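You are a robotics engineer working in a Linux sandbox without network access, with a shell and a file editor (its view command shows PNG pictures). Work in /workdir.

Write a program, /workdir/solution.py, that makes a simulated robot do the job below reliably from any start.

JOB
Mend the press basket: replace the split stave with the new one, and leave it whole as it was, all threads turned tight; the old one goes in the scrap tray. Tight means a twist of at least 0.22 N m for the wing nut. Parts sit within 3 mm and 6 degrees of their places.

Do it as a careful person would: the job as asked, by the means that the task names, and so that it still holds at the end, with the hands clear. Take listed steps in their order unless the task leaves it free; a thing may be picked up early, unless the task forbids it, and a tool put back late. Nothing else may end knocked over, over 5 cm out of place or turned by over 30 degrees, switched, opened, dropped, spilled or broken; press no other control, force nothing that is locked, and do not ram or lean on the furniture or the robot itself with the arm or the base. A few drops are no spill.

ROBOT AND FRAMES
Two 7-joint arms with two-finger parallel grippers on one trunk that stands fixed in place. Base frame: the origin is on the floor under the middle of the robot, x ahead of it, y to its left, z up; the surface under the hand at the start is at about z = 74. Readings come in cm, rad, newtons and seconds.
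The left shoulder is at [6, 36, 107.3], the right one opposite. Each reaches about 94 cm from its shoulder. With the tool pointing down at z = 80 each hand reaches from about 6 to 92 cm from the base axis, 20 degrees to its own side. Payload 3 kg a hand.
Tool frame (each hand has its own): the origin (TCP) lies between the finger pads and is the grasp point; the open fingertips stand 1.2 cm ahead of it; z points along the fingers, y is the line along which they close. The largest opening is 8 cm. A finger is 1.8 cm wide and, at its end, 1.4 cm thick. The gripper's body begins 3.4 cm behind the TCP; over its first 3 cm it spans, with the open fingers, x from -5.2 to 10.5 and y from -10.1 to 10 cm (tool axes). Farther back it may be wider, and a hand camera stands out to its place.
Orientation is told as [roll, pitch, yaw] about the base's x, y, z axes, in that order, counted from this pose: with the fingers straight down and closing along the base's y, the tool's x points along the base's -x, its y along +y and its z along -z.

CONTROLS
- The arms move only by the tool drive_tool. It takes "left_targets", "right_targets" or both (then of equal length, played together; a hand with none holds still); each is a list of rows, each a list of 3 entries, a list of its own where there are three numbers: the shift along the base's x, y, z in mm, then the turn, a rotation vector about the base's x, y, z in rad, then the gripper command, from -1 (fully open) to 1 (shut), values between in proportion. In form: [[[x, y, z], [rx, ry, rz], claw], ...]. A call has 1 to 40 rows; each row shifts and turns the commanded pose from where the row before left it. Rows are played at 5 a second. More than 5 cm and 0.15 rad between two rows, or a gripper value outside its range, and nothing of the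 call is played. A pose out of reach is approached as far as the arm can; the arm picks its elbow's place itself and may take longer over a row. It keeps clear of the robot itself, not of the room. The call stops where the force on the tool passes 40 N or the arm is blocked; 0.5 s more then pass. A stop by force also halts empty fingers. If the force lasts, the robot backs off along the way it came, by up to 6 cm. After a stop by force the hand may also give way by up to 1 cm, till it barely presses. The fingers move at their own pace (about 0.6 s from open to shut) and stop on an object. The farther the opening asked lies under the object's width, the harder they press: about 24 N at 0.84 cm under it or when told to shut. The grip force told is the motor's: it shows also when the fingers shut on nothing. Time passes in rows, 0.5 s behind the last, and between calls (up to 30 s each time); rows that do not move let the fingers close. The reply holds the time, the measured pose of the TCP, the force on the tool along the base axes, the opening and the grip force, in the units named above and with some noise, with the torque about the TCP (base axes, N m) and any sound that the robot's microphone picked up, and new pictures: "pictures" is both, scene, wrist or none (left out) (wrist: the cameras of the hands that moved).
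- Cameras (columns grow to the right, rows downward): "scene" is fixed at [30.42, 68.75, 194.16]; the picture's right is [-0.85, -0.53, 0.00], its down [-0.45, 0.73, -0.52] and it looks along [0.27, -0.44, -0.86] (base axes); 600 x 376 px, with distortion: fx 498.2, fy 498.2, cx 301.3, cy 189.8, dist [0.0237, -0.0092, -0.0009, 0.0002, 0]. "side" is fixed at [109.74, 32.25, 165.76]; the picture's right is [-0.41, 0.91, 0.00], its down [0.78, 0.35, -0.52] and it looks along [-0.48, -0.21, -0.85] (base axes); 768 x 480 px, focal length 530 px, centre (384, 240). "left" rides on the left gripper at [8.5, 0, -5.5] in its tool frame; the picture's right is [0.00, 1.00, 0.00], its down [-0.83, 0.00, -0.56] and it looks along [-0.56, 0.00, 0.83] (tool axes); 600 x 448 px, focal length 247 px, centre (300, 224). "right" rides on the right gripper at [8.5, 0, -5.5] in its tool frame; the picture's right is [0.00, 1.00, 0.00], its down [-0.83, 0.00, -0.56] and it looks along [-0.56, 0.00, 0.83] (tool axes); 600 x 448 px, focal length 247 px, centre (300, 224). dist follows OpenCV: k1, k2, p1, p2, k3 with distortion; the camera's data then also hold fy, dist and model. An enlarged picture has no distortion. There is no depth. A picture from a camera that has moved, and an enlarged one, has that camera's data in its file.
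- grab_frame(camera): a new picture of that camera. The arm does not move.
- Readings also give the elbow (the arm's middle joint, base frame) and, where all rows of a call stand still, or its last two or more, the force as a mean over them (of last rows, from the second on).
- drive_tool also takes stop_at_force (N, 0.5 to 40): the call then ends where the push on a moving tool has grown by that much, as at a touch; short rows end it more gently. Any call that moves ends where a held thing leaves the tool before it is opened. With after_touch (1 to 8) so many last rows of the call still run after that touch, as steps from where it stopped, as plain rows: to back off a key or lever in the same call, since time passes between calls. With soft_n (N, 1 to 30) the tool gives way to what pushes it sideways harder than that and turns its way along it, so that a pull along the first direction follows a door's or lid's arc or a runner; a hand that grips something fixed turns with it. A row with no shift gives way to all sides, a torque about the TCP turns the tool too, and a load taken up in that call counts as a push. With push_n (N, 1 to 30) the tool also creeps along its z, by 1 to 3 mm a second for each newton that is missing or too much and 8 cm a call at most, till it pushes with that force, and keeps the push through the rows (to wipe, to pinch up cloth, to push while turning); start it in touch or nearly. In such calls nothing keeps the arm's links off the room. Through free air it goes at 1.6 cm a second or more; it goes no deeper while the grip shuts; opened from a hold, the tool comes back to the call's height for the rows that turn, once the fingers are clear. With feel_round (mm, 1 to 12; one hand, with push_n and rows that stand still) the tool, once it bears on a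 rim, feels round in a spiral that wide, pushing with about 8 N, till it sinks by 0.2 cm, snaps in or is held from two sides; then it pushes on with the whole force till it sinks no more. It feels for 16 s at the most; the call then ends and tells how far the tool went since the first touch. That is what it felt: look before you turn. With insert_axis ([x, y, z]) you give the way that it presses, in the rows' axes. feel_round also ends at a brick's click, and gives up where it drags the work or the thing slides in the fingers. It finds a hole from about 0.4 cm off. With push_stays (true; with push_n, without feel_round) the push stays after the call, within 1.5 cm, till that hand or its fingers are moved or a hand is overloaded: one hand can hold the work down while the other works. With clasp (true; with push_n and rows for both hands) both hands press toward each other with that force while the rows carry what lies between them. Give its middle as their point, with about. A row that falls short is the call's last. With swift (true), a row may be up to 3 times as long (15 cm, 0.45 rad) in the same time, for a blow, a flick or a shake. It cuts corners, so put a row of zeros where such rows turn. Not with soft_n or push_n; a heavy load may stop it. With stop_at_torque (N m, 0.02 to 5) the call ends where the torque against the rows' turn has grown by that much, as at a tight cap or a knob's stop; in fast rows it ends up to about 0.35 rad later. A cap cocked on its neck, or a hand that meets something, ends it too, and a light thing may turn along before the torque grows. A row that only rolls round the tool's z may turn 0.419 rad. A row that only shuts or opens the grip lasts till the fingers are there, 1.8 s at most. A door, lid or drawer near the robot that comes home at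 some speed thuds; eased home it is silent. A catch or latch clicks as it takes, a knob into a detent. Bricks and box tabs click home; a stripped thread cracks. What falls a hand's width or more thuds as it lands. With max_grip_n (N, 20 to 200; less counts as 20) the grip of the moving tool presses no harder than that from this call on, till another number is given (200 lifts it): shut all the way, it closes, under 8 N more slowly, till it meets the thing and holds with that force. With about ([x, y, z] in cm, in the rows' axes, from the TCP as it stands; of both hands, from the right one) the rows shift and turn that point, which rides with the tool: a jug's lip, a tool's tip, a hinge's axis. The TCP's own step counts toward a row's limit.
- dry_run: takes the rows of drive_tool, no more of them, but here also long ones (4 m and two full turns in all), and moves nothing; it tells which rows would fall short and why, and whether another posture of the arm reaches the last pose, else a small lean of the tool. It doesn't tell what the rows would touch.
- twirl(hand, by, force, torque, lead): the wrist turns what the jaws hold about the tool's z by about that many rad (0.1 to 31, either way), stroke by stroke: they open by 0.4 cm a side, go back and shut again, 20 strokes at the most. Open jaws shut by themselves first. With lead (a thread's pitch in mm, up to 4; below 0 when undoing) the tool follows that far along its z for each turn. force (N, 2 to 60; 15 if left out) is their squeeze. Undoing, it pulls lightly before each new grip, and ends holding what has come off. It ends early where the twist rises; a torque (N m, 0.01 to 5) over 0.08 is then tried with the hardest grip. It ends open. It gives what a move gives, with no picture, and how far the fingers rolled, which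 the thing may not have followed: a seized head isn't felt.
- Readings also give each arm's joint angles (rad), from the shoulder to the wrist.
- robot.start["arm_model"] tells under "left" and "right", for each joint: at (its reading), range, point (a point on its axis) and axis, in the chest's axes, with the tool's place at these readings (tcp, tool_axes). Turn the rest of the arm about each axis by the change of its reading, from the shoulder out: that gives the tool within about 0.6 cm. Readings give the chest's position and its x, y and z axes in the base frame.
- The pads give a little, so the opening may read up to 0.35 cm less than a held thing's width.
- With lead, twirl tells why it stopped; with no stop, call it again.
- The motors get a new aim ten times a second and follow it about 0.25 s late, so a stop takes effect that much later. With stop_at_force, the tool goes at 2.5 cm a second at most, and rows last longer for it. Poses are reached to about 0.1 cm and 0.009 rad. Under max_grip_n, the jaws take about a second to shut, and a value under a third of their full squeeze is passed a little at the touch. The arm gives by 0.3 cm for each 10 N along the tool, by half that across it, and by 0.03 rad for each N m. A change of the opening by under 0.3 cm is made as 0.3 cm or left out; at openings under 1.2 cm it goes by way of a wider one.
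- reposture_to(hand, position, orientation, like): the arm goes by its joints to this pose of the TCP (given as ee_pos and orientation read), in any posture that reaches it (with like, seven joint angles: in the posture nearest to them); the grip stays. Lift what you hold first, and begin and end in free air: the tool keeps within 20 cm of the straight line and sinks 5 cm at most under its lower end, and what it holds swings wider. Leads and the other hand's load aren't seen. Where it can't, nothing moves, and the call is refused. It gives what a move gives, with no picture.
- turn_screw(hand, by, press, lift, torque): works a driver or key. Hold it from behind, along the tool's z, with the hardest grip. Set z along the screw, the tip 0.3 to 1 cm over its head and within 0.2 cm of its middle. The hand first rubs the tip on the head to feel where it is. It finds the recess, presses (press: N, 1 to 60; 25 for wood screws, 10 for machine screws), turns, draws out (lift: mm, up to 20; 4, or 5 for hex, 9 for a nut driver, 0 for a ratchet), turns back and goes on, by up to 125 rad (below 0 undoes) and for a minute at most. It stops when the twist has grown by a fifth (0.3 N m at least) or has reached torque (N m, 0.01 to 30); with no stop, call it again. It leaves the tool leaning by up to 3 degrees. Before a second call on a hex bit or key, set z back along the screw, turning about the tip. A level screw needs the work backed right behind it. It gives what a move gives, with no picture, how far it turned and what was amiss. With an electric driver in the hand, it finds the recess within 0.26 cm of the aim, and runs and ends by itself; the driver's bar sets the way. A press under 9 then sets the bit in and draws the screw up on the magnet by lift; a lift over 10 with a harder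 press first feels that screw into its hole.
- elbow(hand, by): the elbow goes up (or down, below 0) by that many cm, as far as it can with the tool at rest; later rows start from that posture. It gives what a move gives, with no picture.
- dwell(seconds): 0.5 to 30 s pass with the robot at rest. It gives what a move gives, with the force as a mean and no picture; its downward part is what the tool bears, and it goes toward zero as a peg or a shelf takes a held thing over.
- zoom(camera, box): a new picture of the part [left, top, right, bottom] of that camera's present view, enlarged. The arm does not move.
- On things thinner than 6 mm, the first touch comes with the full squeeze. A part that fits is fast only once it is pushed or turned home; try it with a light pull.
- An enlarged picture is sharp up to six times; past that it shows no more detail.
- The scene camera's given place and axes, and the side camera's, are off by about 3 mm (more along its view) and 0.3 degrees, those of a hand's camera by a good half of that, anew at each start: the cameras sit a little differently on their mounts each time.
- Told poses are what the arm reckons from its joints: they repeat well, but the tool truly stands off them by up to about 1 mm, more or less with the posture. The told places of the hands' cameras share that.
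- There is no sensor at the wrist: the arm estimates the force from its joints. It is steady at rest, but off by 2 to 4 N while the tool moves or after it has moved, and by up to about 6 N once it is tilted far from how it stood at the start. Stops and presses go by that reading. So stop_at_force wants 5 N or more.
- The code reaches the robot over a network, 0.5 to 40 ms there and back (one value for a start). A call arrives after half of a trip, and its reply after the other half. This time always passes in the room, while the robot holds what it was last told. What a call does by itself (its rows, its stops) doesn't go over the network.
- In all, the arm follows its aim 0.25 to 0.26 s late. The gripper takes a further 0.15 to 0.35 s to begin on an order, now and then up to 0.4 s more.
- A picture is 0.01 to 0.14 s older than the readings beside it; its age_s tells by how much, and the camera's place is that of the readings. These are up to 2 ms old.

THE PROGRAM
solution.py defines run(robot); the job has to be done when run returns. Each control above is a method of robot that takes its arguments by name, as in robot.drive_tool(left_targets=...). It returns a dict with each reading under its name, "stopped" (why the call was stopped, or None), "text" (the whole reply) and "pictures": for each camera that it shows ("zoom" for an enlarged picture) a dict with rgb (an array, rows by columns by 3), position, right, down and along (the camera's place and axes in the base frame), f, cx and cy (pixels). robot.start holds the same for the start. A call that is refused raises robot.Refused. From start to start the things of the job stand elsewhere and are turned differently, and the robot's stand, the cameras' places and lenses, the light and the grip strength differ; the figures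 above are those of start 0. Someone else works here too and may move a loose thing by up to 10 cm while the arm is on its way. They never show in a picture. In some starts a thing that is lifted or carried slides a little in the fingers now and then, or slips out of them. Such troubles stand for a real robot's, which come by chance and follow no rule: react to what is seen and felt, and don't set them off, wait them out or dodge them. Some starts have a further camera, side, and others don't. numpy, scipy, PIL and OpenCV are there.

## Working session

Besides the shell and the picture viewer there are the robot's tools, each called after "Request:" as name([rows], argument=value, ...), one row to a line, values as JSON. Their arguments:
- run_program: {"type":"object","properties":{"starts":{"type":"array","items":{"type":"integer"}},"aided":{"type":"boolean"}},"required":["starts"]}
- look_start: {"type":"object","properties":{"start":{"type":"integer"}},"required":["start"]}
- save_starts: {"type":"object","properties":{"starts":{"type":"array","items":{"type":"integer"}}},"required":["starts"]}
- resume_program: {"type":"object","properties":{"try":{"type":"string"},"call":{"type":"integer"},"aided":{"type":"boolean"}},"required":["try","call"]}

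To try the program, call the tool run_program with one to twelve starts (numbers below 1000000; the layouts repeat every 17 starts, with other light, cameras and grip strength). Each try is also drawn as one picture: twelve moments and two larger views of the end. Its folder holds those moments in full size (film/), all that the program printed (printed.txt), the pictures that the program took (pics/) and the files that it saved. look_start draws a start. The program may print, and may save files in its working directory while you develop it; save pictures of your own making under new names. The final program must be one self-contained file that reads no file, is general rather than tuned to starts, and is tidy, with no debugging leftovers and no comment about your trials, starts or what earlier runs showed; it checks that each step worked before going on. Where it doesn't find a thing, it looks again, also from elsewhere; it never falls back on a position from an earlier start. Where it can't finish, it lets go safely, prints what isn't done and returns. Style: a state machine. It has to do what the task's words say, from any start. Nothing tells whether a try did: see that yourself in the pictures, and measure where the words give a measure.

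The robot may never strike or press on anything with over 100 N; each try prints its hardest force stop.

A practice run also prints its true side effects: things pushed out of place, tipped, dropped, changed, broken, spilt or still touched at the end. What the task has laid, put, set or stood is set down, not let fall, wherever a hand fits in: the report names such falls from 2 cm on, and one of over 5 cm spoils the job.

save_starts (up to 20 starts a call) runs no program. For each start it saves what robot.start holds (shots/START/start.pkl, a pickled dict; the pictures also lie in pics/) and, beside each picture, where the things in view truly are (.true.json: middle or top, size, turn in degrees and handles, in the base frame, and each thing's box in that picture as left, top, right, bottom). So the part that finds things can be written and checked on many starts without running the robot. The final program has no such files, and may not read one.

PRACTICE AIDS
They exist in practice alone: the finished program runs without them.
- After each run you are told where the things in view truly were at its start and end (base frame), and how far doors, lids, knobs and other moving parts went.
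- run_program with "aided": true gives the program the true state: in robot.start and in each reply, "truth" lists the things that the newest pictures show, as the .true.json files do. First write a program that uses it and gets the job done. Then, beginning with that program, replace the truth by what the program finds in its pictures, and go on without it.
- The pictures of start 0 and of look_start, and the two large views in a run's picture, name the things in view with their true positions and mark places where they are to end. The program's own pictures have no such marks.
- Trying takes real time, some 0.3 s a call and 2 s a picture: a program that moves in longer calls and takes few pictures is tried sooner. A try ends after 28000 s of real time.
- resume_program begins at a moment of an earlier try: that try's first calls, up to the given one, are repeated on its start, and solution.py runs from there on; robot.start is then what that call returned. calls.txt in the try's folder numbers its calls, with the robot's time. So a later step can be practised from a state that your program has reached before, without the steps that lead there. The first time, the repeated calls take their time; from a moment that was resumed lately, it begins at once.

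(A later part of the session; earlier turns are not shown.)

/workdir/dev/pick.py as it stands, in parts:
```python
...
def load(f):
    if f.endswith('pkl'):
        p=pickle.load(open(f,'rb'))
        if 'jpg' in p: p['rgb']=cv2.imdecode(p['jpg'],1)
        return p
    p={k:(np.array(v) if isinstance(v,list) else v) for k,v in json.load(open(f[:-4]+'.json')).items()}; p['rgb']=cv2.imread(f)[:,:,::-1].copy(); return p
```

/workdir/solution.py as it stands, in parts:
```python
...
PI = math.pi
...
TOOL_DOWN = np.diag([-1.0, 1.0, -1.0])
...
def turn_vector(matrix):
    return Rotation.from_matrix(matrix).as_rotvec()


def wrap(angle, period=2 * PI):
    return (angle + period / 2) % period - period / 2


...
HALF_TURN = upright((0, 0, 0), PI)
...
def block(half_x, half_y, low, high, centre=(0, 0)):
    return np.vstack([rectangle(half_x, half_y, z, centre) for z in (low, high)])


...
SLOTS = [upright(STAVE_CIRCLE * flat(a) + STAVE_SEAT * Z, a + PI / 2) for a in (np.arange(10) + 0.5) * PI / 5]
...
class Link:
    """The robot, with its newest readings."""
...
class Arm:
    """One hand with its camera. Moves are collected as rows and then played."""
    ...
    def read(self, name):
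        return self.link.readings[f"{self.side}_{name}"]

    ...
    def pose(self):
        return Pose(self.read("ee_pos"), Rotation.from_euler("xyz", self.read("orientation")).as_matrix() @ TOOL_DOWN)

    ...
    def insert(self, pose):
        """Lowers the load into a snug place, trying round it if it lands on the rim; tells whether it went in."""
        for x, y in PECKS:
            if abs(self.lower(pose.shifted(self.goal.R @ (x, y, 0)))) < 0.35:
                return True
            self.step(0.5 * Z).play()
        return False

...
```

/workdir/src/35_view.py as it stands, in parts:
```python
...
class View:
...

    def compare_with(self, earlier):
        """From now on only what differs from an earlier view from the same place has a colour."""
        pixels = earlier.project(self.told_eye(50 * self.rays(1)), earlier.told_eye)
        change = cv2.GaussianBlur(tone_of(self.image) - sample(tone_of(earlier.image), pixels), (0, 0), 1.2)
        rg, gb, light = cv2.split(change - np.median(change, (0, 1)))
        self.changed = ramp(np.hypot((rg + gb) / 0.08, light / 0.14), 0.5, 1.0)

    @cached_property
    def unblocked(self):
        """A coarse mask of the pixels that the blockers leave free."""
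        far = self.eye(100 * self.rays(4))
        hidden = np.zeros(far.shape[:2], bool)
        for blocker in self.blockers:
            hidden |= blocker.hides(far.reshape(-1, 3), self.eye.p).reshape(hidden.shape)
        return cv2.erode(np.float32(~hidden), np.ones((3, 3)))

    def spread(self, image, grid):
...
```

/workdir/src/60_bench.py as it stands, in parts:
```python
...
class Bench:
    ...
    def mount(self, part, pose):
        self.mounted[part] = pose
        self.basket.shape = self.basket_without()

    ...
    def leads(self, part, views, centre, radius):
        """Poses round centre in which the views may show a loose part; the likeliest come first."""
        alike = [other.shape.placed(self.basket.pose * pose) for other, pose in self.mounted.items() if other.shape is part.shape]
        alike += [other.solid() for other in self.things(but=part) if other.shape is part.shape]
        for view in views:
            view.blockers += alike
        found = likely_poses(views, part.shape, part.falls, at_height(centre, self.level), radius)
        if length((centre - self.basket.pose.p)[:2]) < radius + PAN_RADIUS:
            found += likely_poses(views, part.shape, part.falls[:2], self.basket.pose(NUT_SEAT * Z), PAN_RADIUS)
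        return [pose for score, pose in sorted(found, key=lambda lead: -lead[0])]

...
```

```bash
cd /workdir && cat src/80*.py; cat dev/devlog.py dev/build.sh dev/lib.py dev/plan.py dev/p1.py dev/pick.py dev/lg.sh
```

```text
# --------------------------------------------------------------------------------------
# The job
# --------------------------------------------------------------------------------------
TIGHT_AIM = 0.6  # N m: well over the 0.22 asked, as the arm's estimate of the twist is coarse
VISITS = 8  # how often one state may be entered for one rod


class Job(Handler):
    """Each state does one step, checks it, and returns the state that follows."""

    def __init__(self, robot):
        super().__init__(robot)
        self.rod = 0
        self.slot = None
        self.scrapped = False
        self.tight = set(self.nuts)
        self.interrupted = None
        self.setbacks = Counter()

    @property
    def nut(self):
        return self.nuts[self.rod]

    def survey(self):
        for ahead in (52, 64, 40):
            views = self.survey_views(ahead)
            middle = np.array([62, 0, self.level])
            if not self.pick_out(self.basket, views, middle, 55, (1.0, 1.0, 1.0, 0, 0, 0.3)):
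                continue
            self.level = middle[2] = self.basket.pose.p[2]
            if self.pick_out(self.tray, views, middle, 55) and self.pick_out(self.holder, views, middle + HOLDER_SEAT * Z, 55):
                self.new.pose = self.holder.pose
                self.first_survey = ahead, views
                self.map_table(views)
                return self.unscrew
        raise Trouble("the basket, the new stave and the scrap tray were not all found")

    # Taking the basket apart
    def sight_nut(self, grip, wrist_turn):
        """Measures the nut on its rod from just above; gives the tool's pose for this grip."""
        arm, nut = self.arm, self.nut

        def vantage(basket):
            place = basket * self.mounted[nut]
            return arm.facing(place(5.6 * Z), place.yaw + grip, wrist_turn)

        for _ in range(3):
            self.sight(self.basket, vantage)
            place = self.mounted[nut]
            view = arm.look((self.basket.pose * place)(nut.middle), nut.span)
            fit = self.measure_on_basket(nut, view, turned_copies(place, 8), (0.2, 0.2, 0.3, 0, 0, 0.3), 0.6)
            if fit.support < 0.45 or length((fit.pose.p - place.p)[:2]) > 0.5:
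                self.unmount(nut)
                nut.astray = True
                raise Trouble("the wing nut is not on its rod")
            self.mount(nut, on_rod(self.rod, fit.pose.p[2], fit.pose.yaw))
            goal = arm.facing(nut.pose(NUT_GRIP * Z), nut.pose.yaw + grip, arm.wrist_turn(arm.goal))
            if abs(arm.wrist_turn(goal) - wrist_turn) < PI / 2 + 0.1:
                break
        return goal

    def let_nut_go(self, grip):
        """Leaves the nut on its rod, and notes how it is turned there."""
        on_basket = self.basket.pose.inverse() * upright(self.arm.pose.p - NUT_GRIP * Z, self.arm.pose.yaw - grip)
        self.mount(self.nut, on_rod(self.rod, on_basket.p[2], on_basket.yaw))
        self.arm.jaws(opening_for(NUT_SPAN)).rest().step(3.9 * Z, pace=2).play()

    def nut_comes_off(self):
        """A light pull tells whether the thread still holds the nut."""
        arm = self.arm
        arm.rest().play()
        seat, height = arm.goal, arm.pose.p[2]
        arm.step(0.2 * Z).rest().play()
        if arm.pose.p[2] - height > 0.11 and not arm.step(1.4 * Z, pace=0.25).play(stop_at_force=8):
            return True
        arm.move(seat).play()
        return False

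    def unscrew(self):
        nut = self.nut
        if nut not in self.mounted:
            return self.park_nut
        arm = self.take_hand((self.basket.pose * self.mounted[nut]).p)
        if nut in self.tight:
            arm.pinch(self.sight_nut(BY_HUB, -0.9), NUT_HUB, nut.name, opening_for(NUT_SPAN))
            seized = arm.roll(1.7, 0.2).rest().play(stop_at_torque=1.1)
            self.let_nut_go(BY_HUB)
            if seized:
                raise Trouble("the wing nut does not turn")
            self.tight.remove(nut)
        arm.pinch(self.sight_nut(BY_WINGS, -1.0), NUT_SPAN, nut.name)
        to_go = (NUT_PERCH - self.mounted[nut].p[2]) / THREAD_PITCH * 2
        stroke = PI / 2 - arm.wrist_turn(arm.goal)
        for count in range(22):
            arm.roll(stroke)
            if count > min(to_go - 3, 9) and self.nut_comes_off():
                nut.pose = upright(arm.pose(NUT_GRIP * Z), arm.pose.yaw - BY_WINGS)
                arm.carry(nut, nut.grips[0])
                self.unmount(nut)
                return self.park_nut
            rise = THREAD_PITCH * stroke / (2 * PI) if count < to_go else 0.0
            arm.rest().jaws(opening_for(NUT_SPAN)).roll(-PI).step(rise * Z).jaws(0).rest().play()
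            stroke = PI
            if abs(arm.width - NUT_SPAN) > 0.3:
                raise Trouble("the wing nut did not follow the fingers")
        raise Trouble("the wing nut does not come off")

    def park_nut(self):
        self.put_aside(self.nut)
        if self.new in self.mounted:
            return self.perch_nut
        if self.rod == 0:
            self.rod = 1
            return self.unscrew
        return self.lift_hoop

    def lift_hoop(self):
        hoop = self.hoop
        if hoop in self.mounted:
            hoop.pose = self.basket.pose * HOOP_ON_BASKET
            arm, grip = self.choose_grip(hoop, ())
            self.put_to_work(arm)
            view = self.sight(self.basket, lambda basket: (basket * HOOP_ON_BASKET * grip.tool).shifted(4.5 * Z))
            if self.measure_on_basket(hoop, view, [HOOP_ON_BASKET], (0.2, 0.2, 0.2, 0, 0, 0.03)).support < 0.45:
                raise Trouble("the hoop is not to be seen on the basket")
            self.take(hoop, grip)
        return self.park_hoop

    def park_hoop(self):
        self.put_aside(self.hoop)
        return self.find_split_stave if self.slot is None else self.straighten_staves

    # The staves
    def find_split_stave(self):
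        view = self.sight(self.basket, self.overview)
        tops = np.array([(self.basket.pose * slot)(rectangle(0.7, 0.2, STAVE_LENGTH)) for slot in SLOTS])
        sound = view.spread(view.colour("wood"), tops)[0].mean(1)
        order = np.argsort(sound)
        if sound[order[1]] - sound[order[0]] < 0.3:
            raise Trouble("no one stave stands out as the split one")
        self.slot = int(order[0])
        self.unmount(self.staves[self.slot])
        self.staves[self.slot] = self.new
        self.mount(self.old, SLOTS[self.slot])
        return self.pull_stave

    def pull_stave(self):
        old, slot = self.old, SLOTS[self.slot]

        def grip_at(arm, basket):
            return arm.facing((basket * slot)(STAVE_GRIP * Z), (basket * slot).yaw)

        def ease(arm):
            laying = plan_laying(self, arm, Pose(STAVE_GRIP * Z, TOOL_DOWN))[0]
            return min(arm.ease(grip_at(arm, self.basket.pose)), laying, 4) + 0.5 * (arm is self.arm)

        if old in self.mounted:
            arm = self.put_to_work(max(self.arms, key=ease))
            view = self.sight(self.basket, lambda basket: grip_at(arm, basket).shifted(6.5 * Z))
            if self.measure_stave(old, view)[0] < 0.3:
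                old.pose = self.basket.pose * slot
            self.take(old, max(old.grips[:2], key=lambda grip: (old.pose * grip.tool).R[:, 0] @ arm.goal.R[:, 0]))
        return self.scrap_stave

    def over_tray(self, tray):
        return self.overview(tray.shifted(-3 * flat(self.arm.heading(tray.p))))

    def tip_into_tray(self):
        """Lays down a stave that is held upright; tells whether the arm has a way to."""
        arm = self.arm
        margin, path, lying = plan_laying(self, arm, arm.hold)
        if margin < 0:
            return False
        arm.move(Pose(at_height(path[0].p, arm.goal.p[2]), path[0].R)).move(path[0].shifted(3.6 * Z), 3).play()
        arm.move(path[0].shifted(-1.0 * Z), 0.4).play(stop_at_force=6)
        if abs(arm.pose.p[2] - path[0].p[2]) > 0.8:
            raise Trouble("the split stave did not come down on the tray's floor")
        for pose in path[1:]:
            arm.move(pose, 0.5)
        arm.rest().play()
        arm.release(14)
        self.old.pose = lying
        return True

    def lower_into_tray(self):
        """Sets down a stave that is held lying; tells whether the arm has a way to."""
        rests = [rest for rest in self.old.rests if rest[0] == 0]
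        place = self.choose_place(self.tray.pose.shifted(TRAY_FLOOR * Z), rests, np.arange(12) * 2 * STEP)
        if place:
            self.set_down(place)
        return bool(place)

    def scrap_stave(self):
        if not self.holds(self.old):
            floor = self.tray.pose.shifted(TRAY_FLOOR * Z)
            self.pick_up(self.old, [upright(floor.p, k * PI / 2) * rest for _, rest in self.old.rests for k in range(4)])
        self.sight(self.tray, self.over_tray)
        self.arm.check_hold()
        if self.tip_into_tray() if self.arm.grip.usual else self.lower_into_tray():
            return self.check_scrap
        self.park()
        return self.scrap_stave

    def check_scrap(self):
        old, tray = self.old, self.tray
        self.take_hand(tray.pose.p)
        view = self.sight(tray, self.over_tray)
        floor = tray.pose(TRAY_FLOOR * Z)
        tries = [old.pose] + [pose for _, pose in likely_poses([view], old.shape, ON_ITS_SIDE[:2], floor, 6)]
        fit = max((fit_about(Pose(pose(old.middle)), [view], old.shape, pose, ON_TABLE, 1.0, [tray.solid()])
                   for pose in tries), key=merit)
        corners = (tray.pose.inverse() * fit.pose)(STAVE_CORNERS)
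        old.astray = True
        if merit(fit) < 0.4 or np.any(abs(corners[:, :2]) > TRAY_HALF):
            return self.scrap_stave
        old.pose, self.scrapped = fit.pose, True
        return self.set_new_stave

    def set_new_stave(self):
        slot = SLOTS[self.slot]
        arm = self.fetch(self.new, self.basket.pose * slot)

        def over_pocket(basket):
            return arm.tool_for(arm.place_for(basket * slot)).shifted((CLEAR - STAVE_GRIP - STAVE_SEAT) * Z)

        outward = (ROUND_BASKET + 1 - STAVE_CIRCLE) * unit(at_height(slot.p, 0))
        self.sight(self.basket, lambda basket: over_pocket(basket).shifted(basket.R @ outward))
        self.sight(self.basket, over_pocket)
        if not (arm.check_hold() and arm.insert(arm.place_for(self.basket.pose * slot))):
            raise Trouble("the new stave did not go into its pocket")
        arm.release()
        self.mount(self.new, slot)
        return self.straighten_staves

    def stand_staves_up(self, view):
        """Pinches upright the staves that the view shows leaning; tells whether there were any."""
        leaning = [slot for stave, slot in zip(self.staves, SLOTS) if self.measure_stave(stave, view)[1] > 0.3]
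        for slot in leaning:
            top = (self.basket.pose * slot).shifted(STAVE_GRIP * Z)
            arm = self.take_hand(top.p)
            grip = arm.facing(top.p, top.yaw)
            self.go(grip.shifted(4.5 * Z))
            arm.pinch(grip, STAVE_THICKNESS, "leaning stave", opening=4.8)
            arm.release()
        return bool(leaning)

    def straighten_staves(self):
        """A stave left leaning would miss the groove under the hoop."""
        view = self.sight(self.basket, self.overview)
        if self.measure_stave(self.new, view)[0] < 0.35:
            self.unmount(self.new)
            self.new.astray = True
            return self.set_new_stave
        return self.straighten_staves if self.stand_staves_up(view) else self.seat_hoop

    # Putting the basket together
    def seat_hoop(self):
        arm = self.fetch(self.hoop, self.basket.pose * HOOP_ON_BASKET)
        self.sight(self.basket, lambda basket: arm.tool_for(arm.place_for(basket * HOOP_ON_BASKET)).shifted(4.8 * Z))
        if not (arm.check_hold() and abs(arm.lower(arm.place_for(self.basket.pose * HOOP_ON_BASKET), 8)) < 0.35):
            raise Trouble("the hoop did not go down over the rods and the staves")
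        arm.release()
        self.mount(self.hoop, HOOP_ON_BASKET)
        return self.check_hoop

    def check_hoop(self):
        view = self.sight(self.basket, self.overview)
        fit = self.measure_on_basket(self.hoop, view, [HOOP_ON_BASKET], (0.2, 0.2, 0.3, 0.03, 0.03, 0.03))
        if fit.support < 0.45 or fit.pose.p[2] + STAVE_CIRCLE * fit.pose.tilt > HOOP_SEAT + 0.35:
            self.unmount(self.hoop)
            self.hoop.astray = True
            return self.park_hoop
        self.rod = 0
        return self.perch_nut

    def perch_nut(self):
        """Sets the nut on the tip of its rod."""
        perch = on_rod(self.rod, NUT_PERCH)
        arm = self.fetch(self.nut, self.basket.pose * perch)
        self.sight(self.basket, lambda basket: arm.tool_for(arm.place_for(basket * perch)).shifted(2.8 * Z))
        seen = arm.check_hold()
        rod = self.basket.pose * on_rod(self.rod, 0)
        fit = fit_shape([arm.look(rod(ROD_TOP * Z), 4.0)], ROD_TIP, rod, (0.1, 0.1, 0, 0, 0, 0), 0.25)
        shift = fit.pose.p - rod.p if fit.support > 0.4 else np.zeros(3)
        if not (seen and arm.insert(arm.place_for(self.basket.pose * perch).shifted(shift))):
            raise Trouble("the wing nut did not go onto its rod")
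        arm.release(3.9)
        self.mount(self.nut, on_rod(self.rod, NUT_PERCH, self.nut.pose.yaw - self.basket.pose.yaw))
        return self.tighten

    def nip_up(self, idle):
        """Turns on in small steps while the nut resists; gives the twist that it ends with."""
        arm, twists = self.arm, []
        while arm.wrist_turn(arm.goal) > -2.6:
            arm.roll(-0.025 if twists and twists[-1] > TIGHT_AIM else -0.05).rest().play()
            twists.append(arm.twist - idle)
            if len(twists) >= 3 and not 0.1 < np.mean(twists[-3:]) < TIGHT_AIM:
                break
        return np.mean(twists[-3:]) if len(twists) >= 3 else 0.0

    def tighten(self):
        nut = self.nut
        if nut not in self.mounted:
            return self.perch_nut
        arm = self.take_hand((self.basket.pose * self.mounted[nut]).p)
        arm.pinch(self.sight_nut(BY_HUB, 1.0), NUT_HUB, nut.name, opening_for(NUT_SPAN))
        to_go = self.mounted[nut].p[2] - NUT_SEAT
        grip = arm.goal
        stroke = arm.wrist_turn(grip) + PI / 2
        idle = [arm.twist]
        arm.step(-0.12 * Z).play()
        for _ in range(22):
            left = stroke
            while left > 0.05:
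                before = arm.goal.yaw
                if not arm.roll(-left, 0.4 if to_go > 0.2 else 0.2).rest().play(stop_at_torque=0.45):
                    break
                if self.nip_up(np.median(idle)) >= TIGHT_AIM:
                    self.let_nut_go(BY_HUB)
                    self.tight.add(nut)
                    return self.check_nut
                left -= (before - arm.goal.yaw + 0.1) % (2 * PI) - 0.1
            sunk = min(THREAD_PITCH * stroke / (2 * PI), max(to_go, 0))
            to_go -= sunk
            grip = Pose(grip.p - sunk * Z, turn((PI - stroke) * Z) @ grip.R)
            arm.jaws(opening_for(NUT_SPAN)).roll((grip.yaw - arm.goal.yaw) % (2 * PI)).move(grip)
            arm.jaws(0).rest().step(-0.12 * Z).play()
            idle.append(arm.twist)
            stroke = PI
            if abs(arm.width - NUT_HUB) > 0.7:
                raise Trouble("the wing nut did not follow the fingers")
        raise Trouble("the wing nut does not get tight")

    def check_nut(self):
        if self.nut not in self.mounted:
            return self.perch_nut
        self.sight_nut(BY_HUB, self.arm.wrist_turn(self.arm.goal))
        if self.mounted[self.nut].p[2] > NUT_SEAT + 0.35:
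            return self.unscrew
        if self.rod == 0:
            self.rod = 1
            return self.perch_nut
        return None

    # The machine
    def recover(self):
        """Frees the hand after a step that failed; a load that keeps failing is set down to be taken anew."""
        arm, state = self.arm, self.interrupted
        if arm and arm.load:
            arm.step(min(4, max(0, self.level + CLEAR - arm.goal.p[2])) * Z, pace=1).play()
            if self.setbacks[state, self.rod] % 2 == 0:
                self.park()
                return self.straighten_staves if state == self.seat_hoop else state
        elif arm:
            arm.release()
        return state

    def give_up(self):
        checks = [(self.scrapped, "the split stave is not in the scrap tray"),
                  (self.new in self.mounted, "the new stave is not in the basket"),
                  (self.hoop in self.mounted, "the hoop is not on the basket"),
                  (all(nut in self.tight and nut in self.mounted for nut in self.nuts), "not both wing nuts are tight")]
        print("Not done: " + ("; ".join(text for done, text in checks if not done) or "the last check"))
        if self.arm and self.arm.load:
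            self.attempt(self.park)
        if self.arm and self.arm.load:
            self.attempt(self.lower_anywhere)

    def lower_anywhere(self):
        self.arm.step((self.level - self.arm.goal.p[2]) * Z, pace=0.5).play(stop_at_force=6)
        self.arm.release()

    def attempt(self, step, *arguments):
        """Runs a step; if it fails, says why and returns the state that recovers."""
        try:
            return step(*arguments)
        except Trouble as trouble:
            print(f"{step.__name__}: {trouble}")
            for arm in self.arms:
                arm.rows, arm.goal = [], arm.pose
            if step != self.recover:
                self.interrupted = step
            self.setbacks[self.interrupted, self.rod] += 1
            return self.recover

    def work(self):
        state, visits = self.survey, Counter()
        while state:
            visits[state, self.rod] += 1
            if visits[state, self.rod] > (4 * VISITS if state == self.recover else VISITS):
                self.give_up()
                break
            state = self.attempt(state)
        for arm in sorted(self.arms, key=lambda arm: arm is not self.arm):
            self.attempt(self.withdraw, arm)


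def run(robot):
    Job(robot).work()


# ---- development logging (not part of the final program)
import pickle, time, sys, traceback
LOG=open('log.txt','w')
def log(*a): print(*a,file=LOG,flush=True)
_call=Link.call
def _r(v,n=2): return np.round(np.asarray(v,float),n).tolist()
def _logged(self,control,**k):
    Link.last=self
    r=_call(self,control,**k); self.n=getattr(self,'n',0)+1
    if 'truth' in r: self.truth=r['truth']
    if 'left_ee_pos' in r:
        hs=[h for h in('left','right') if h+'_targets' in k or k.get('hand')==h] or ['left']
        for h in hs:
            g=lambda n:r[h+'_'+n]
            extra=[l[:200] for l in r['text'].split('\n') if not l.startswith(('left_','right_','chest','time_s','stopped in')) and 'joints allow' not in l]
            log('#%d'%self.n,h[0],'t',r['time_s'],g('ee_pos'),g('orientation'),'F',g('force'),'T',g('torque')[2],'w',g('grip_width'),'q7',g('joint angles')[6],{a:b for a,b in k.items() if 'targets' not in a} or '',(r['stopped'] or '')[:130],extra or '')
    elif r.get('pictures'): self.pic=dict(next(iter(r['pictures'].values())))
    return r
Link.call=_logged
_look=Arm.look
def _looked(self,*a,**k):
    v=_look(self,*a,**k); p=self.link.pic; who=sys._getframe(1).f_code.co_name
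    p.update(tag=who,tcp=self.pose.p,R=self.pose.R,width=self.width,hand=self.side,truth=getattr(self.link,'truth',None),mount=self.mount,tone=self.table_tone,
             load=self.load and self.load.name,hold=self.load and (self.hold.p,self.hold.R))
    p['jpg']=cv2.imencode('.png',p.pop('rgb'))[1]
    pickle.dump(p,open('pic_%03d_%s.pkl'%(self.link.n,who),'wb'))
    log('#%d'%self.link.n,'look',who,'f',round(v.focal),[(t['name'],t.get('centre',t.get('top')),t['yaw'],t.get('tilt')) for t in (p['truth'] or []) if t['name']!='stave' or t.get('tilt')])
    return v
Arm.look=_looked
def _wrapfit(name):
    f=globals()[name]
    def g(*a,**k):
        t0=time.process_time(); r=f(*a,**k); who=sys._getframe(1).f_code.co_name
        if who not in('best_fit','identify','<listcomp>') :
            for x in (r if isinstance(r,list) else [r]):
                log('     ',name,who,_r(x.pose.p),'yaw %.1f tilt %.1f sup %.2f n %d'%(math.degrees(x.pose.yaw),math.degrees(x.pose.tilt),x.support,x.count),_r(x.mount,4) if x.mount.any() else '','%.1fs'%(time.process_time()-t0))
        return r
    globals()[name]=g
for _n in('fit_shape','best_fit','identify'): _wrapfit(_n)
def _wrapstate(cls,name,show=False):
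    f=getattr(cls,name)
    def g(self,*a,**k):
        if not show: log('==',name)
        try: r=f(self,*a,**k)
        except Trouble as e:
            if not show: log('!!',name,e)
            raise
        if show: log('      ->',name,r if not isinstance(r,np.ndarray) else _r(r),(_r(self.hold.p),_r(turn_vector(self.hold.R@TOOL_DOWN),3)) if name=='check_hold' else '')
        return r
    g.__name__=name; setattr(cls,name,g)
import inspect as _i
for _n in STATES_FOR_LOG: 
    if hasattr(Job,_n): _wrapstate(Job,_n)
for _c,_n in((Arm,'lower'),(Arm,'check_hold'),(Job,'nip_up'),(Bench,'free_spot'),(Bench,'measure_stave'),(Job,'nut_comes_off')): _wrapstate(_c,_n,True)
_run=run
def run(robot):
    try: _run(robot)
    except Exception: log(traceback.format_exc()); raise
    log('END')
#!/bin/sh
# build.sh [final | extra files]
cd /workdir
if [ "$1" = final ]; then cat src/[0-9]*.py > solution.py; else
cat src/[0-9]*.py > solution.py
echo "STATES_FOR_LOG='survey unscrew park_nut lift_hoop park_hoop find_split_stave pull_stave scrap_stave check_scrap take_new_stave set_new_stave straighten_staves take_hoop seat_hoop check_hoop take_nut perch_nut tighten check_nut recover calibrate search'.split()" >> solution.py
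cat dev/devlog.py "$@" >> solution.py; fi
python -m pyflakes solution.py 2>/dev/null; python -c "import ast;ast.parse(open('solution.py').read())"
import sys,glob,time; sys.path.insert(0,'dev')
from pick import load
t0=time.time()
for f in ('10_geometry','20_shapes','30_parts','35_view','40_fit'): exec(open(f'src/{f}.py').read())
def draw(view,shapes,eye=None,bl=()):
    im=np.clip(view.image,0,255).astype('u1')[:,:,::-1].copy()
    for shape in shapes:
        pt,px,n,o,c=visible_edges(view,eye or view.eye,shape,Pose(),list(bl)+view.blockers)
        for q,oo in zip(px,o): cv2.circle(im,(int((q[0]-.5)*16),int((q[1]-.5)*16)),14,(0,255,0) if oo else (255,255,0),-1,cv2.LINE_AA,4)
    return im
def tile(ims,n,out='dev/t.png',sc=1):
    ims=[cv2.resize(i,None,fx=sc,fy=sc,interpolation=cv2.INTER_AREA) for i in ims]
    while len(ims)%n: ims.append(ims[0]*0)
    cv2.imwrite(out,np.vstack([np.hstack(ims[i:i+n]) for i in range(0,len(ims),n)]))
def mkview(p,tone=np.zeros(3),mount=np.zeros(6)):
    return View(p,mount,tone,[finger_shape(p['width']).placed(Pose(p['tcp'],p['R']))])
def tabletone(v):
    t,s=v.spread(tone_of(v.image),level_grid((68,10),45,1,74)[33:58]); return np.median(t[s],0)
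def truth(p,n): return [t for t in p['truth'] if t['name']==n]
import pickle,json,glob,time
for f in sorted(glob.glob('src/[0-9]*.py')): exec(open(f).read())
class Rb: pass
for s in range(17):
    r=Rb(); r.start=pickle.load(open(f'shots/{s}/start.pkl','rb')); j=Job(r)
    T={t['name']:t for f in glob.glob(f'shots/{s}/pics/*.true.json') for t in json.load(open(f))['things']}
    P=lambda n,z: upright([*T[n].get('centre',T[n].get('top'))[:2],z],math.radians(T[n]['yaw']))
    j.basket.pose=P('juice pan',74); j.tray.pose=P('basket scrap',74); j.holder.pose=P('new stave',74.8)
    o=[]
    for a in j.arms:
        t0=time.time(); m,path=plan_laying(j,a,Pose(STAVE_GRIP*Z,TOOL_DOWN))
        o.append('%s at %.1f m %.1f yaw %d(%d) spare %.1f wt %.2f'%(a.side[0],a.spare_reach(Pose(P('split stave',83.9).p,TOOL_DOWN)),m,math.degrees(path[-1].yaw+PI)%360,math.degrees(wrap(path[-1].yaw-j.tray.pose.yaw,PI)),a.spare_reach(path[-1]),a.wrist_turn(path[0])))
    print(s,' | '.join(o),'%.1f'%(time.time()-t0))
print([(p.p-j.tray.pose.p).round(1) for p in path])
exec(open('dev/lib.py').read()); print('build',time.time()-t0)
full=PAN+HOOP.placed(HOOP_ON_BASKET)+NUT.placed(on_rod(0,NUT_SEAT))+NUT.placed(on_rod(1,NUT_SEAT))
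for s in SLOTS: full=full+ANY_STAVE.placed(s)
held=STAVE+HOLDER
ims=[];maps=[]
for s in range(9):
    ps=[load(f) for f in sorted(glob.glob(f'runs/008_start{s}/pic_*survey[LR].pkl'))]
    vs=[mkview(p) for p in ps]
    for v in vs: v.table_tone=tabletone(v)
    shapes=[]
    for name,sh,z,cell,sl in (('juice pan',full,74,.6,(1,1,1,0,0,.2)),('new stave',held,74.8,.4,UPRIGHT),('basket scrap',TRAY,74,.6,UPRIGHT)):
        t1=time.time(); c=scan(vs,sh,(62,0,z),55); t2=time.time()
        fs=[fit_shape(vs,sh,p,sl,1.0) for sc,p in c]
        T=[t for p in ps for t in truth(p,name)][0]; tc=np.array(T.get('centre',T.get('top')))
        print(s,name,'%.1f %.1f'%(t2-t1,time.time()-t2),[(round(sc,2),round(f.support,2),round(length((f.pose.p-tc)[:2]),1)) for (sc,p),f in zip(c,fs)],round(fs[0].pose.p[2],2),round(math.degrees(wrap(fs[0].pose.yaw-math.radians(T['yaw']),PI)),1))
        shapes.append(sh.placed(fs[0].pose))
    if s<2: ims+=[draw(v,shapes)*(0.5+0.5*cv2.resize(v.unblocked,(600,448)))[...,None] for v in vs]
    g=level_grid((62,10),80,1,74); m=np.max([a*b for a,b in (v.spread(v.colour('table'),g) for v in vs)],0)
    maps.append((m[25:135][::-1,::-1]*255).astype('u1'))
tile(ims,2); tile(maps,3,'dev/t2.png',2)
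import json,pickle,cv2,numpy as np
def load(f):
    if f.endswith('pkl'):
        p=pickle.load(open(f,'rb'))
        if 'jpg' in p: p['rgb']=cv2.imdecode(p['jpg'],1)
        return p
    p={k:(np.array(v) if isinstance(v,list) else v) for k,v in json.load(open(f[:-4]+'.json')).items()}; p['rgb']=cv2.imread(f)[:,:,::-1].copy(); return p
#!/bin/sh
# lg.sh run from to : log without truth lists
sed -e "s/ \[('.*$//" -e 's/stopped in row \([0-9]*\) ([a-z]* hand): the \([a-z]*\) .*/STOP r\1 \2/' -e "s/'stop_at_//" /workdir/runs/$1/log.txt | sed -n "$2" | cut -c1-${W:-170}
```

```bash
cd /workdir && cat > /tmp/a.py <<'E'
import json,glob
for s in range(17):
    T={}
    for f in glob.glob(f'shots/{s}/pics/*.true.json'):
        for t in json.load(open(f))['things']: T.setdefault(t['name'],t)
    if s==0: print(json.dumps({k:{a:b for a,b in v.items() if a!='box'} for k,v in T.items()}))
    print(s,[(n,T[n].get('centre',T[n].get('top'))[:2],T[n]['yaw']) for n in ('juice pan','split stave','new stave','stave rest','basket scrap') if n in T])
E
python /tmp/a.py; ls runs/010_start2; cat runs/010_start2/printed.txt | tail -20
```

```text
{"juice pan": {"name": "juice pan", "centre": [69.5, 13.3, 80.4], "size": [21.2, 21.2, 12.8], "yaw": -108.0, "tilt": 0, "foot_top_z": [74.0, 86.8]}, "new stave": {"name": "new stave", "centre": [62.3, 36.3, 79.8], "size": [2.7, 1.2, 10.0], "yaw": -88.0, "tilt": 0, "foot_top_z": [74.8, 84.8]}, "stave": {"name": "stave", "centre": [63.9, 11.5, 80.0], "size": [2.7, 1.2, 10.0], "yaw": -72.0, "tilt": 0, "foot_top_z": [75.0, 85.0]}, "top hoop": {"name": "top hoop", "centre": [69.5, 13.3, 84.6], "size": [19.4, 13.9, 1.6], "yaw": -108.0, "tilt": 0, "foot_top_z": [83.8, 85.4]}, "wing nut": {"name": "wing nut", "centre": [72.1, 21.4, 86.6], "size": [4.2, 1.8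, 2.4], "yaw": -108.0, "tilt": 0, "foot_top_z": [85.4, 87.8]}, "split stave": {"name": "split stave", "centre": [64.0, 15.1, 80.0], "size": [2.7, 1.2, 10.0], "yaw": -108.0, "tilt": 0, "foot_top_z": [75.0, 85.0]}, "basket scrap": {"name": "basket scrap", "top": [68.7, -14.2, 74.4], "size": [17.4, 11.4], "yaw": -53.0}}
0 [('juice pan', [69.5, 13.3], -108.0), ('split stave', [64.0, 15.1], -108.0), ('new stave', [62.3, 36.3], -88.0), ('basket scrap', [68.7, -14.2], -53.0)]
1 [('juice pan', [43.8, 2.7], -64.0), ('split stave', [38.6, 0.2], -64.0), ('new stave', [53.0, 23.0], -101.0), ('basket scrap', [64.7, -25.3], -91.0)]
2 [('juice pan', [65.0, 11.4], -48.0), ('split stave', [60.7, 7.5], -48.0), ('new stave', [48.9, 36.1], -99.0), ('basket scrap', [64.2, -16.3], -86.0)]
3 [('juice pan', [67.6, 12.5], -94.0), ('split stave', [61.8, 13.0], -94.0), ('new stave', [66.6, 33.2], -87.0), ('basket scrap', [76.3, -13.1], -100.0)]
4 [('juice pan', [78.7, 18.0], -76.0), ('split stave', [73.1, 16.6], -76.0), ('new stave', [82.4, 39.5], -87.0), ('basket scrap', [78.8, -11.0], -57.0)]
5 [('juice pan', [72.2, 3.3], -121.0), ('split stave', [67.2, 6.3], -121.0), ('new stave', [52.3, 20.8], -88.0), ('basket scrap', [67.5, -25.8], -105.0)]
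6 [('juice pan', [74.3, -4.2], -119.0), ('split stave', [69.3, -1.4], -119.0), ('new stave', [73.8, 20.8], -50.0), ('basket scrap', [79.6, -34.4], -117.0)]
7 [('juice pan', [62.0, 10.1], -95.0), ('split stave', [56.2, 10.7], -95.0), ('new stave', [45.6, 29.2], -81.0), ('basket scrap', [60.6, -19.7], -94.0)]
8 [('juice pan', [70.9, 18.2], -79.0), ('split stave', [65.2, 17.1], -79.0), ('new stave', [62.7, 37.9], -61.0), ('basket scrap', [75.9, -16.8], -100.0)]
9 [('juice pan', [65.9, 4.9], -83.0), ('split stave', [60.1, 4.2], -83.0), ('new stave', [64.2, 22.9], -113.0), ('basket scrap', [66.4, -27.3], -71.0)]
10 [('juice pan', [69.7, 1.0], -93.0), ('split stave', [63.9, 1.3], -93.0), ('new stave', [66.7, 27.0], -114.0), ('basket scrap', [74.9, -25.5], -119.0)]
11 [('juice pan', [60.1, 5.6], -91.0), ('split stave', [54.3, 5.8], -91.0), ('new stave', [49.5, 26.4], -59.0), ('basket scrap', [73.3, -26.9], -98.0)]
12 [('juice pan', [49.2, 14.0], -85.0), ('split stave', [43.4, 13.5], -85.0), ('new stave', [48.8, 32.9], -73.0), ('basket scrap', [46.3, -20.8], -83.0)]
13 [('juice pan', [59.1, -1.3], -92.0), ('split stave', [53.3, -1.2], -92.0), ('new stave', [67.9, 24.6], -87.0), ('basket scrap', [82.5, -15.3], -118.0)]
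14 [('juice pan', [70.3, 7.2], -75.0), ('split stave', [64.7, 5.7], -75.0), ('new stave', [51.2, 20.8], -102.0), ('basket scrap', [87.7, -22.7], -72.0)]
15 [('juice pan', [55.3, 8.1], -76.0), ('split stave', [49.7, 6.7], -76.0), ('new stave', [61.9, 33.1], -58.0), ('basket scrap', [81.9, -18.1], -94.0)]
16 [('juice pan', [71.4, 4.9], -79.0), ('split stave', [65.7, 3.8], -79.0), ('new stave', [60.0, 23.9], -101.0), ('basket scrap', [65.2, -31.0], -81.0)]
calls.txt
film
film.png
log.txt
pic_002_survey_views.pkl
pic_004_survey_views.pkl
pic_007_sight.pkl
pic_009_calibrate.pkl
pic_011_calibrate.pkl
pic_013_sight.pkl
pic_014_sight_nut.pkl
pic_021_sight.pkl
pic_022_sight_nut.pkl
pic_062_check_hold.pkl
pic_068_sight.pkl
pic_069_sight_nut.pkl
pic_076_sight.pkl
pic_077_sight_nut.pkl
pic_119_check_hold.pkl
pic_125_sight.pkl
pic_131_check_hold.pkl
pic_137_sight.pkl
pic_140_sight.pkl
pic_142_calibrate.pkl
pic_144_calibrate.pkl
pic_146_sight.pkl
pic_153_sight.pkl
pic_154_check_hold.pkl
pic_161_sight.pkl
pic_167_check_hold.pkl
pic_169_sight.pkl
pic_170_check_hold.pkl
pic_176_sight.pkl
pic_178_sight.pkl
pic_183_check_hold.pkl
pic_185_sight.pkl
pic_186_check_hold.pkl
pic_192_sight.pkl
pic_194_sight.pkl
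pic_199_sight.pkl
pic_200_check_hold.pkl
pic_201_perch_nut.pkl
pic_207_sight.pkl
pic_208_sight_nut.pkl
pic_272_sight.pkl
pic_273_sight_nut.pkl
pic_275_sight.pkl
pic_280_sight.pkl
pic_281_check_hold.pkl
pic_282_perch_nut.pkl
pic_288_sight.pkl
pic_289_sight_nut.pkl
pic_352_sight.pkl
pic_353_sight_nut.pkl
pics
printed.txt
solution.py
```

```bash
cd /workdir && python - <<'E'
import re
def sub(f,a,b,n=1):
    s=open(f).read(); assert s.count(a)>=1,(f,a); open(f,'w').write(s.replace(a,b))
sub('src/35_view.py','''    @cached_property
    def unblocked(self):''','''    def block(self, shapes):
        self.blockers += shapes
        self.__dict__.pop("unblocked", None)

    @cached_property
    def unblocked(self):''')
sub('src/60_bench.py','''            view.blockers += alike
''','''            view.block(alike)
''')
sub('src/80_job.py','''        self.mount(self.old, SLOTS[self.slot])
        return self.pull_stave
''','''        self.mount(self.old, SLOTS[self.slot])
        if abs(wrap((self.basket.pose * SLOTS[self.slot]).yaw - self.new.pose.yaw)) > PI / 2:
            self.new.pose = self.new.pose * HALF_TURN
        return self.pull_stave
''')
E
cat > dev/build.sh <<'E'
#!/bin/sh
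# build.sh [final | extra files]
cd /workdir
if [ "$1" = final ]; then cat src/[0-9]*.py > solution.py; else
cat src/[0-9]*.py dev/devlog.py "$@" > solution.py; fi
python -m pyflakes solution.py 2>/dev/null; python -c "import ast;ast.parse(open('solution.py').read())"
E
cat > dev/devlog.py <<'E'


# ---- development logging (not part of the final program)
import pickle, time, sys, traceback, os
LOG=open(os.environ.get('FAKE_LOG','log.txt'),'w'); SAVE='FAKE_LOG' not in os.environ
def log(*a): print(*a,file=LOG,flush=True)
_call=Link.call
def _r(v,n=2): return np.round(np.asarray(v,float),n).tolist()
def _truth(link): return [(t['name'],t.get('centre',t.get('top')),t['yaw'],t.get('tilt')) for t in (getattr(link,'truth',None) or []) if t['name']!='stave' or t.get('tilt')]
def _logged(self,control,**k):
    Link.last=self
    r=_call(self,control,**k); self.n=getattr(self,'n',0)+1
    if 'truth' in r: self.truth=r['truth']
    if 'left_ee_pos' in r:
        hs=[h for h in('left','right') if h+'_targets' in k or k.get('hand')==h] or ['left']
        for h in hs:
            g=lambda n:r[h+'_'+n]
            extra=[l[:200] for l in r['text'].split('\n') if l and not l.startswith(('left_','right_','chest','time_s','stopped in')) and 'joints allow' not in l]
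            log('#%d'%self.n,h[0],'t',r['time_s'],g('ee_pos'),g('orientation'),'F',g('force'),'T',g('torque')[2],'w',g('grip_width'),'q7',g('joint angles')[6],{a:b for a,b in k.items() if 'targets' not in a} or '',(r['stopped'] or '')[:130],extra or '')
    elif r.get('pictures'): self.pic=dict(next(iter(r['pictures'].values())))
    return r
Link.call=_logged
_look=Arm.look
def _looked(self,*a,**k):
    v=_look(self,*a,**k); p=self.link.pic; who=sys._getframe(1).f_code.co_name
    p.update(tag=who,tcp=self.pose.p,R=self.pose.R,width=self.width,hand=self.side,truth=getattr(self.link,'truth',None),mount=self.mount,tone=self.table_tone,
             load=self.load and self.load.name,hold=self.load and (self.hold.p,self.hold.R))
    if SAVE:
        p['jpg']=cv2.imencode('.png',p.pop('rgb'),[cv2.IMWRITE_PNG_COMPRESSION,1])[1]
        pickle.dump(p,open('pic_%03d_%s.pkl'%(self.link.n,who),'wb'))
    log('#%d'%self.link.n,'look',who,'f',round(v.focal),_truth(self.link))
    return v
Arm.look=_looked
def _show(x):
    if isinstance(x,Fit): return '%s sup %.2f n %d %s'%(_show(x.pose),x.support,x.count,_r(x.mount,4) if x.mount is not None and x.mount.any() else '')
    if isinstance(x,Pose): return '%s yaw %.1f tilt %.1f'%(_r(x.p),math.degrees(x.yaw),math.degrees(x.tilt))
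    if isinstance(x,Arm): return x.side
    if isinstance(x,Grip): return 'grip(%s w%.1f usual %s)'%(_show(x.tool),x.width,x.usual)
    if isinstance(x,(list,tuple)): return '['+'; '.join(map(_show,x[:6]))+']'
    if isinstance(x,(np.ndarray,float,np.floating)): return str(_r(x))
    return str(x)
_depth=[0]
def _wrapfit(name):
    f=globals()[name]
    def g(*a,**k):
        t0=time.process_time(); _depth[0]+=1
        try: r=f(*a,**k)
        finally: _depth[0]-=1
        if not _depth[0]: log('     ',name,sys._getframe(1).f_code.co_name,_show(r),'%.1fs'%(time.process_time()-t0))
        return r
    globals()[name]=g
for _n in('fit_shape','best_fit','fit_standing','fit_about','fit_any_way','likely_poses'): _wrapfit(_n)
def _wrapstate(cls,name,show=False):
    f=getattr(cls,name)
    def g(self,*a,**k):
        t0=time.process_time()
        if not show: log('==',name,*[x.name for x in a if isinstance(x,Part)])
        try: r=f(self,*a,**k)
        except Trouble as e:
            log('!!',name,e)
            raise
        if show: log('      ->',name,_show(r),(_r(self.hold.p),_r(turn_vector(self.hold.R@TOOL_DOWN),3)) if name=='check_hold' else '','%.1fs'%(time.process_time()-t0))
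        return r
    g.__name__=name; setattr(cls,name,g)
for _n in 'survey unscrew park_nut lift_hoop park_hoop find_split_stave pull_stave scrap_stave check_scrap set_new_stave straighten_staves seat_hoop check_hoop perch_nut tighten check_nut recover give_up calibrate search_standing search_loose inspect pick_up park'.split():
    if hasattr(Job,_n): _wrapstate(Job,_n)
for _c,_n in((Arm,'lower'),(Arm,'check_hold'),(Job,'nip_up'),(Bench,'free_spot'),(Bench,'measure_stave'),(Job,'nut_comes_off'),(Job,'choose_grip'),(Job,'choose_place'),(Job,'still_there')):
    if hasattr(_c,_n): _wrapstate(_c,_n,True)
_run=run
def run(robot):
    try: _run(robot)
    except Exception: log(traceback.format_exc()); raise
    log('END')
E
sed -n 1,12p runs/010_start2/log.txt | cut -c1-260; grep -n "left the tool" runs/010_start*/log.txt | cut -c1-420; python - <<'E'
import sys; sys.path.insert(0,'/workdir/dev')
from pick import load
import cv2
p=load('/workdir/runs/010_start2/pic_137_sight.pkl'); q=load('/workdir/runs/010_start2/pic_002_survey_views.pkl')
import numpy as np
cv2.imwrite('/workdir/dev/t.png',np.hstack([p['rgb'],q['rgb']])[:,:,::-1]); print({k:v for k,v in p.items() if k not in('rgb','jpg','truth')})
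E
```

```text
== survey
#1 l t 1.4 [52.03, 23.97, 115.92] [0.0, 0.101, 0.004] F [1.9, 0.5, -1.4] T 0.09 w 7.99 q7 0.218   
#2 look survey_views f 247 [('juice pan', [65.0, 11.4, 80.4], -48.0, 0), ('new stave', [48.9, 36.1, 79.8], -99.0, 0), ('top hoop', [65.0, 11.4, 84.6], -48.0, 0), ('wing nut', [59.2, 17.8, 86.6], -48.0, 0), ('wing nut', [70.8, 5.1, 86.6], -48.0, 0), ('split sta
#3 r t 3.3 [52.02, -24.01, 116.03] [0.0, 0.096, 0.003] F [1.0, 1.3, -0.6] T 0.03 w 7.99 q7 0.236   
#4 look survey_views f 247 [('juice pan', [65.0, 11.4, 80.4], -48.0, 0), ('new stave', [48.9, 36.1, 79.8], -99.0, 0), ('top hoop', [65.0, 11.4, 84.6], -48.0, 0), ('wing nut', [59.2, 17.8, 86.6], -48.0, 0), ('wing nut', [70.8, 5.1, 86.6], -48.0, 0), ('split sta
      identify pick_out [65.09, 11.61, 73.62] yaw 132.3 tilt 0.0 sup 0.70 n 3157  3.0s
      identify pick_out [60.56, 4.94, 73.13] yaw 145.5 tilt 0.0 sup 0.17 n 3089  3.0s
      identify pick_out [72.18, 19.07, 74.52] yaw 158.2 tilt 0.0 sup 0.15 n 3137  3.0s
      identify pick_out [64.46, -16.69, 73.61] yaw 93.7 tilt 0.0 sup 0.86 n 434  0.5s
      identify pick_out [93.51, 26.56, 73.53] yaw 95.1 tilt 0.0 sup 0.46 n 407  0.5s
      identify pick_out [117.81, -8.4, 73.6] yaw 90.9 tilt 0.0 sup 0.38 n 323  0.5s
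      identify pick_out [48.94, 36.56, 74.51] yaw 81.1 tilt 0.0 sup 0.82 n 208  0.7s
runs/010_start0/log.txt:337:#202 l t 430.5 [70.54, 36.7, 91.69] [0.005, -0.002, 0.344] F [1.4, 0.7, 0.6] T -0.11 w 0.68 q7 0.117  stopped in row 10 (left hand): the held thing left the tool; the commanded pose is now the measured one ['heard: thud']
runs/010_start1/log.txt:311:#190 l t 399.5 [50.51, 31.74, 91.87] [0.012, -0.005, -0.311] F [-0.5, 0.5, -0.3] T -0.01 w 0.0 q7 -0.171  stopped in row 6 (left hand): the held thing left the tool; the commanded pose is now the measured one ['heard: thud']
{'position': array([ 56.9,  14.4, 100.7]), 'right': array([ 0.3855,  0.9228, -0.0021]), 'down': array([ 0.7619, -0.317 ,  0.5648]), 'along': array([ 0.5204, -0.2194, -0.8252]), 'f': 274.7, 'cx': 298.9, 'cy': 248.9, 'age_s': 0.032, 'tag': 'sight', 'tcp': array([64.81, 11.22, 95.19]), 'R': array([[-0.92260945,  0.38573391,  0.00107376],
       [ 0.38573022,  0.92260791, -0.00261668],
       [-0.002     , -0.00199999, -0.999996  ]]), 'width': 3.86, 'hand': 'left', 'mount': array([-0.26056384, -0.03738619, -0.01944268, -0.00073252, -0.00361514,
       -0.00141752]), 'tone': array([0.31977436, 0.33416432, 4.0097547 ], dtype=float32), 'load': None, 'hold': None}
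```

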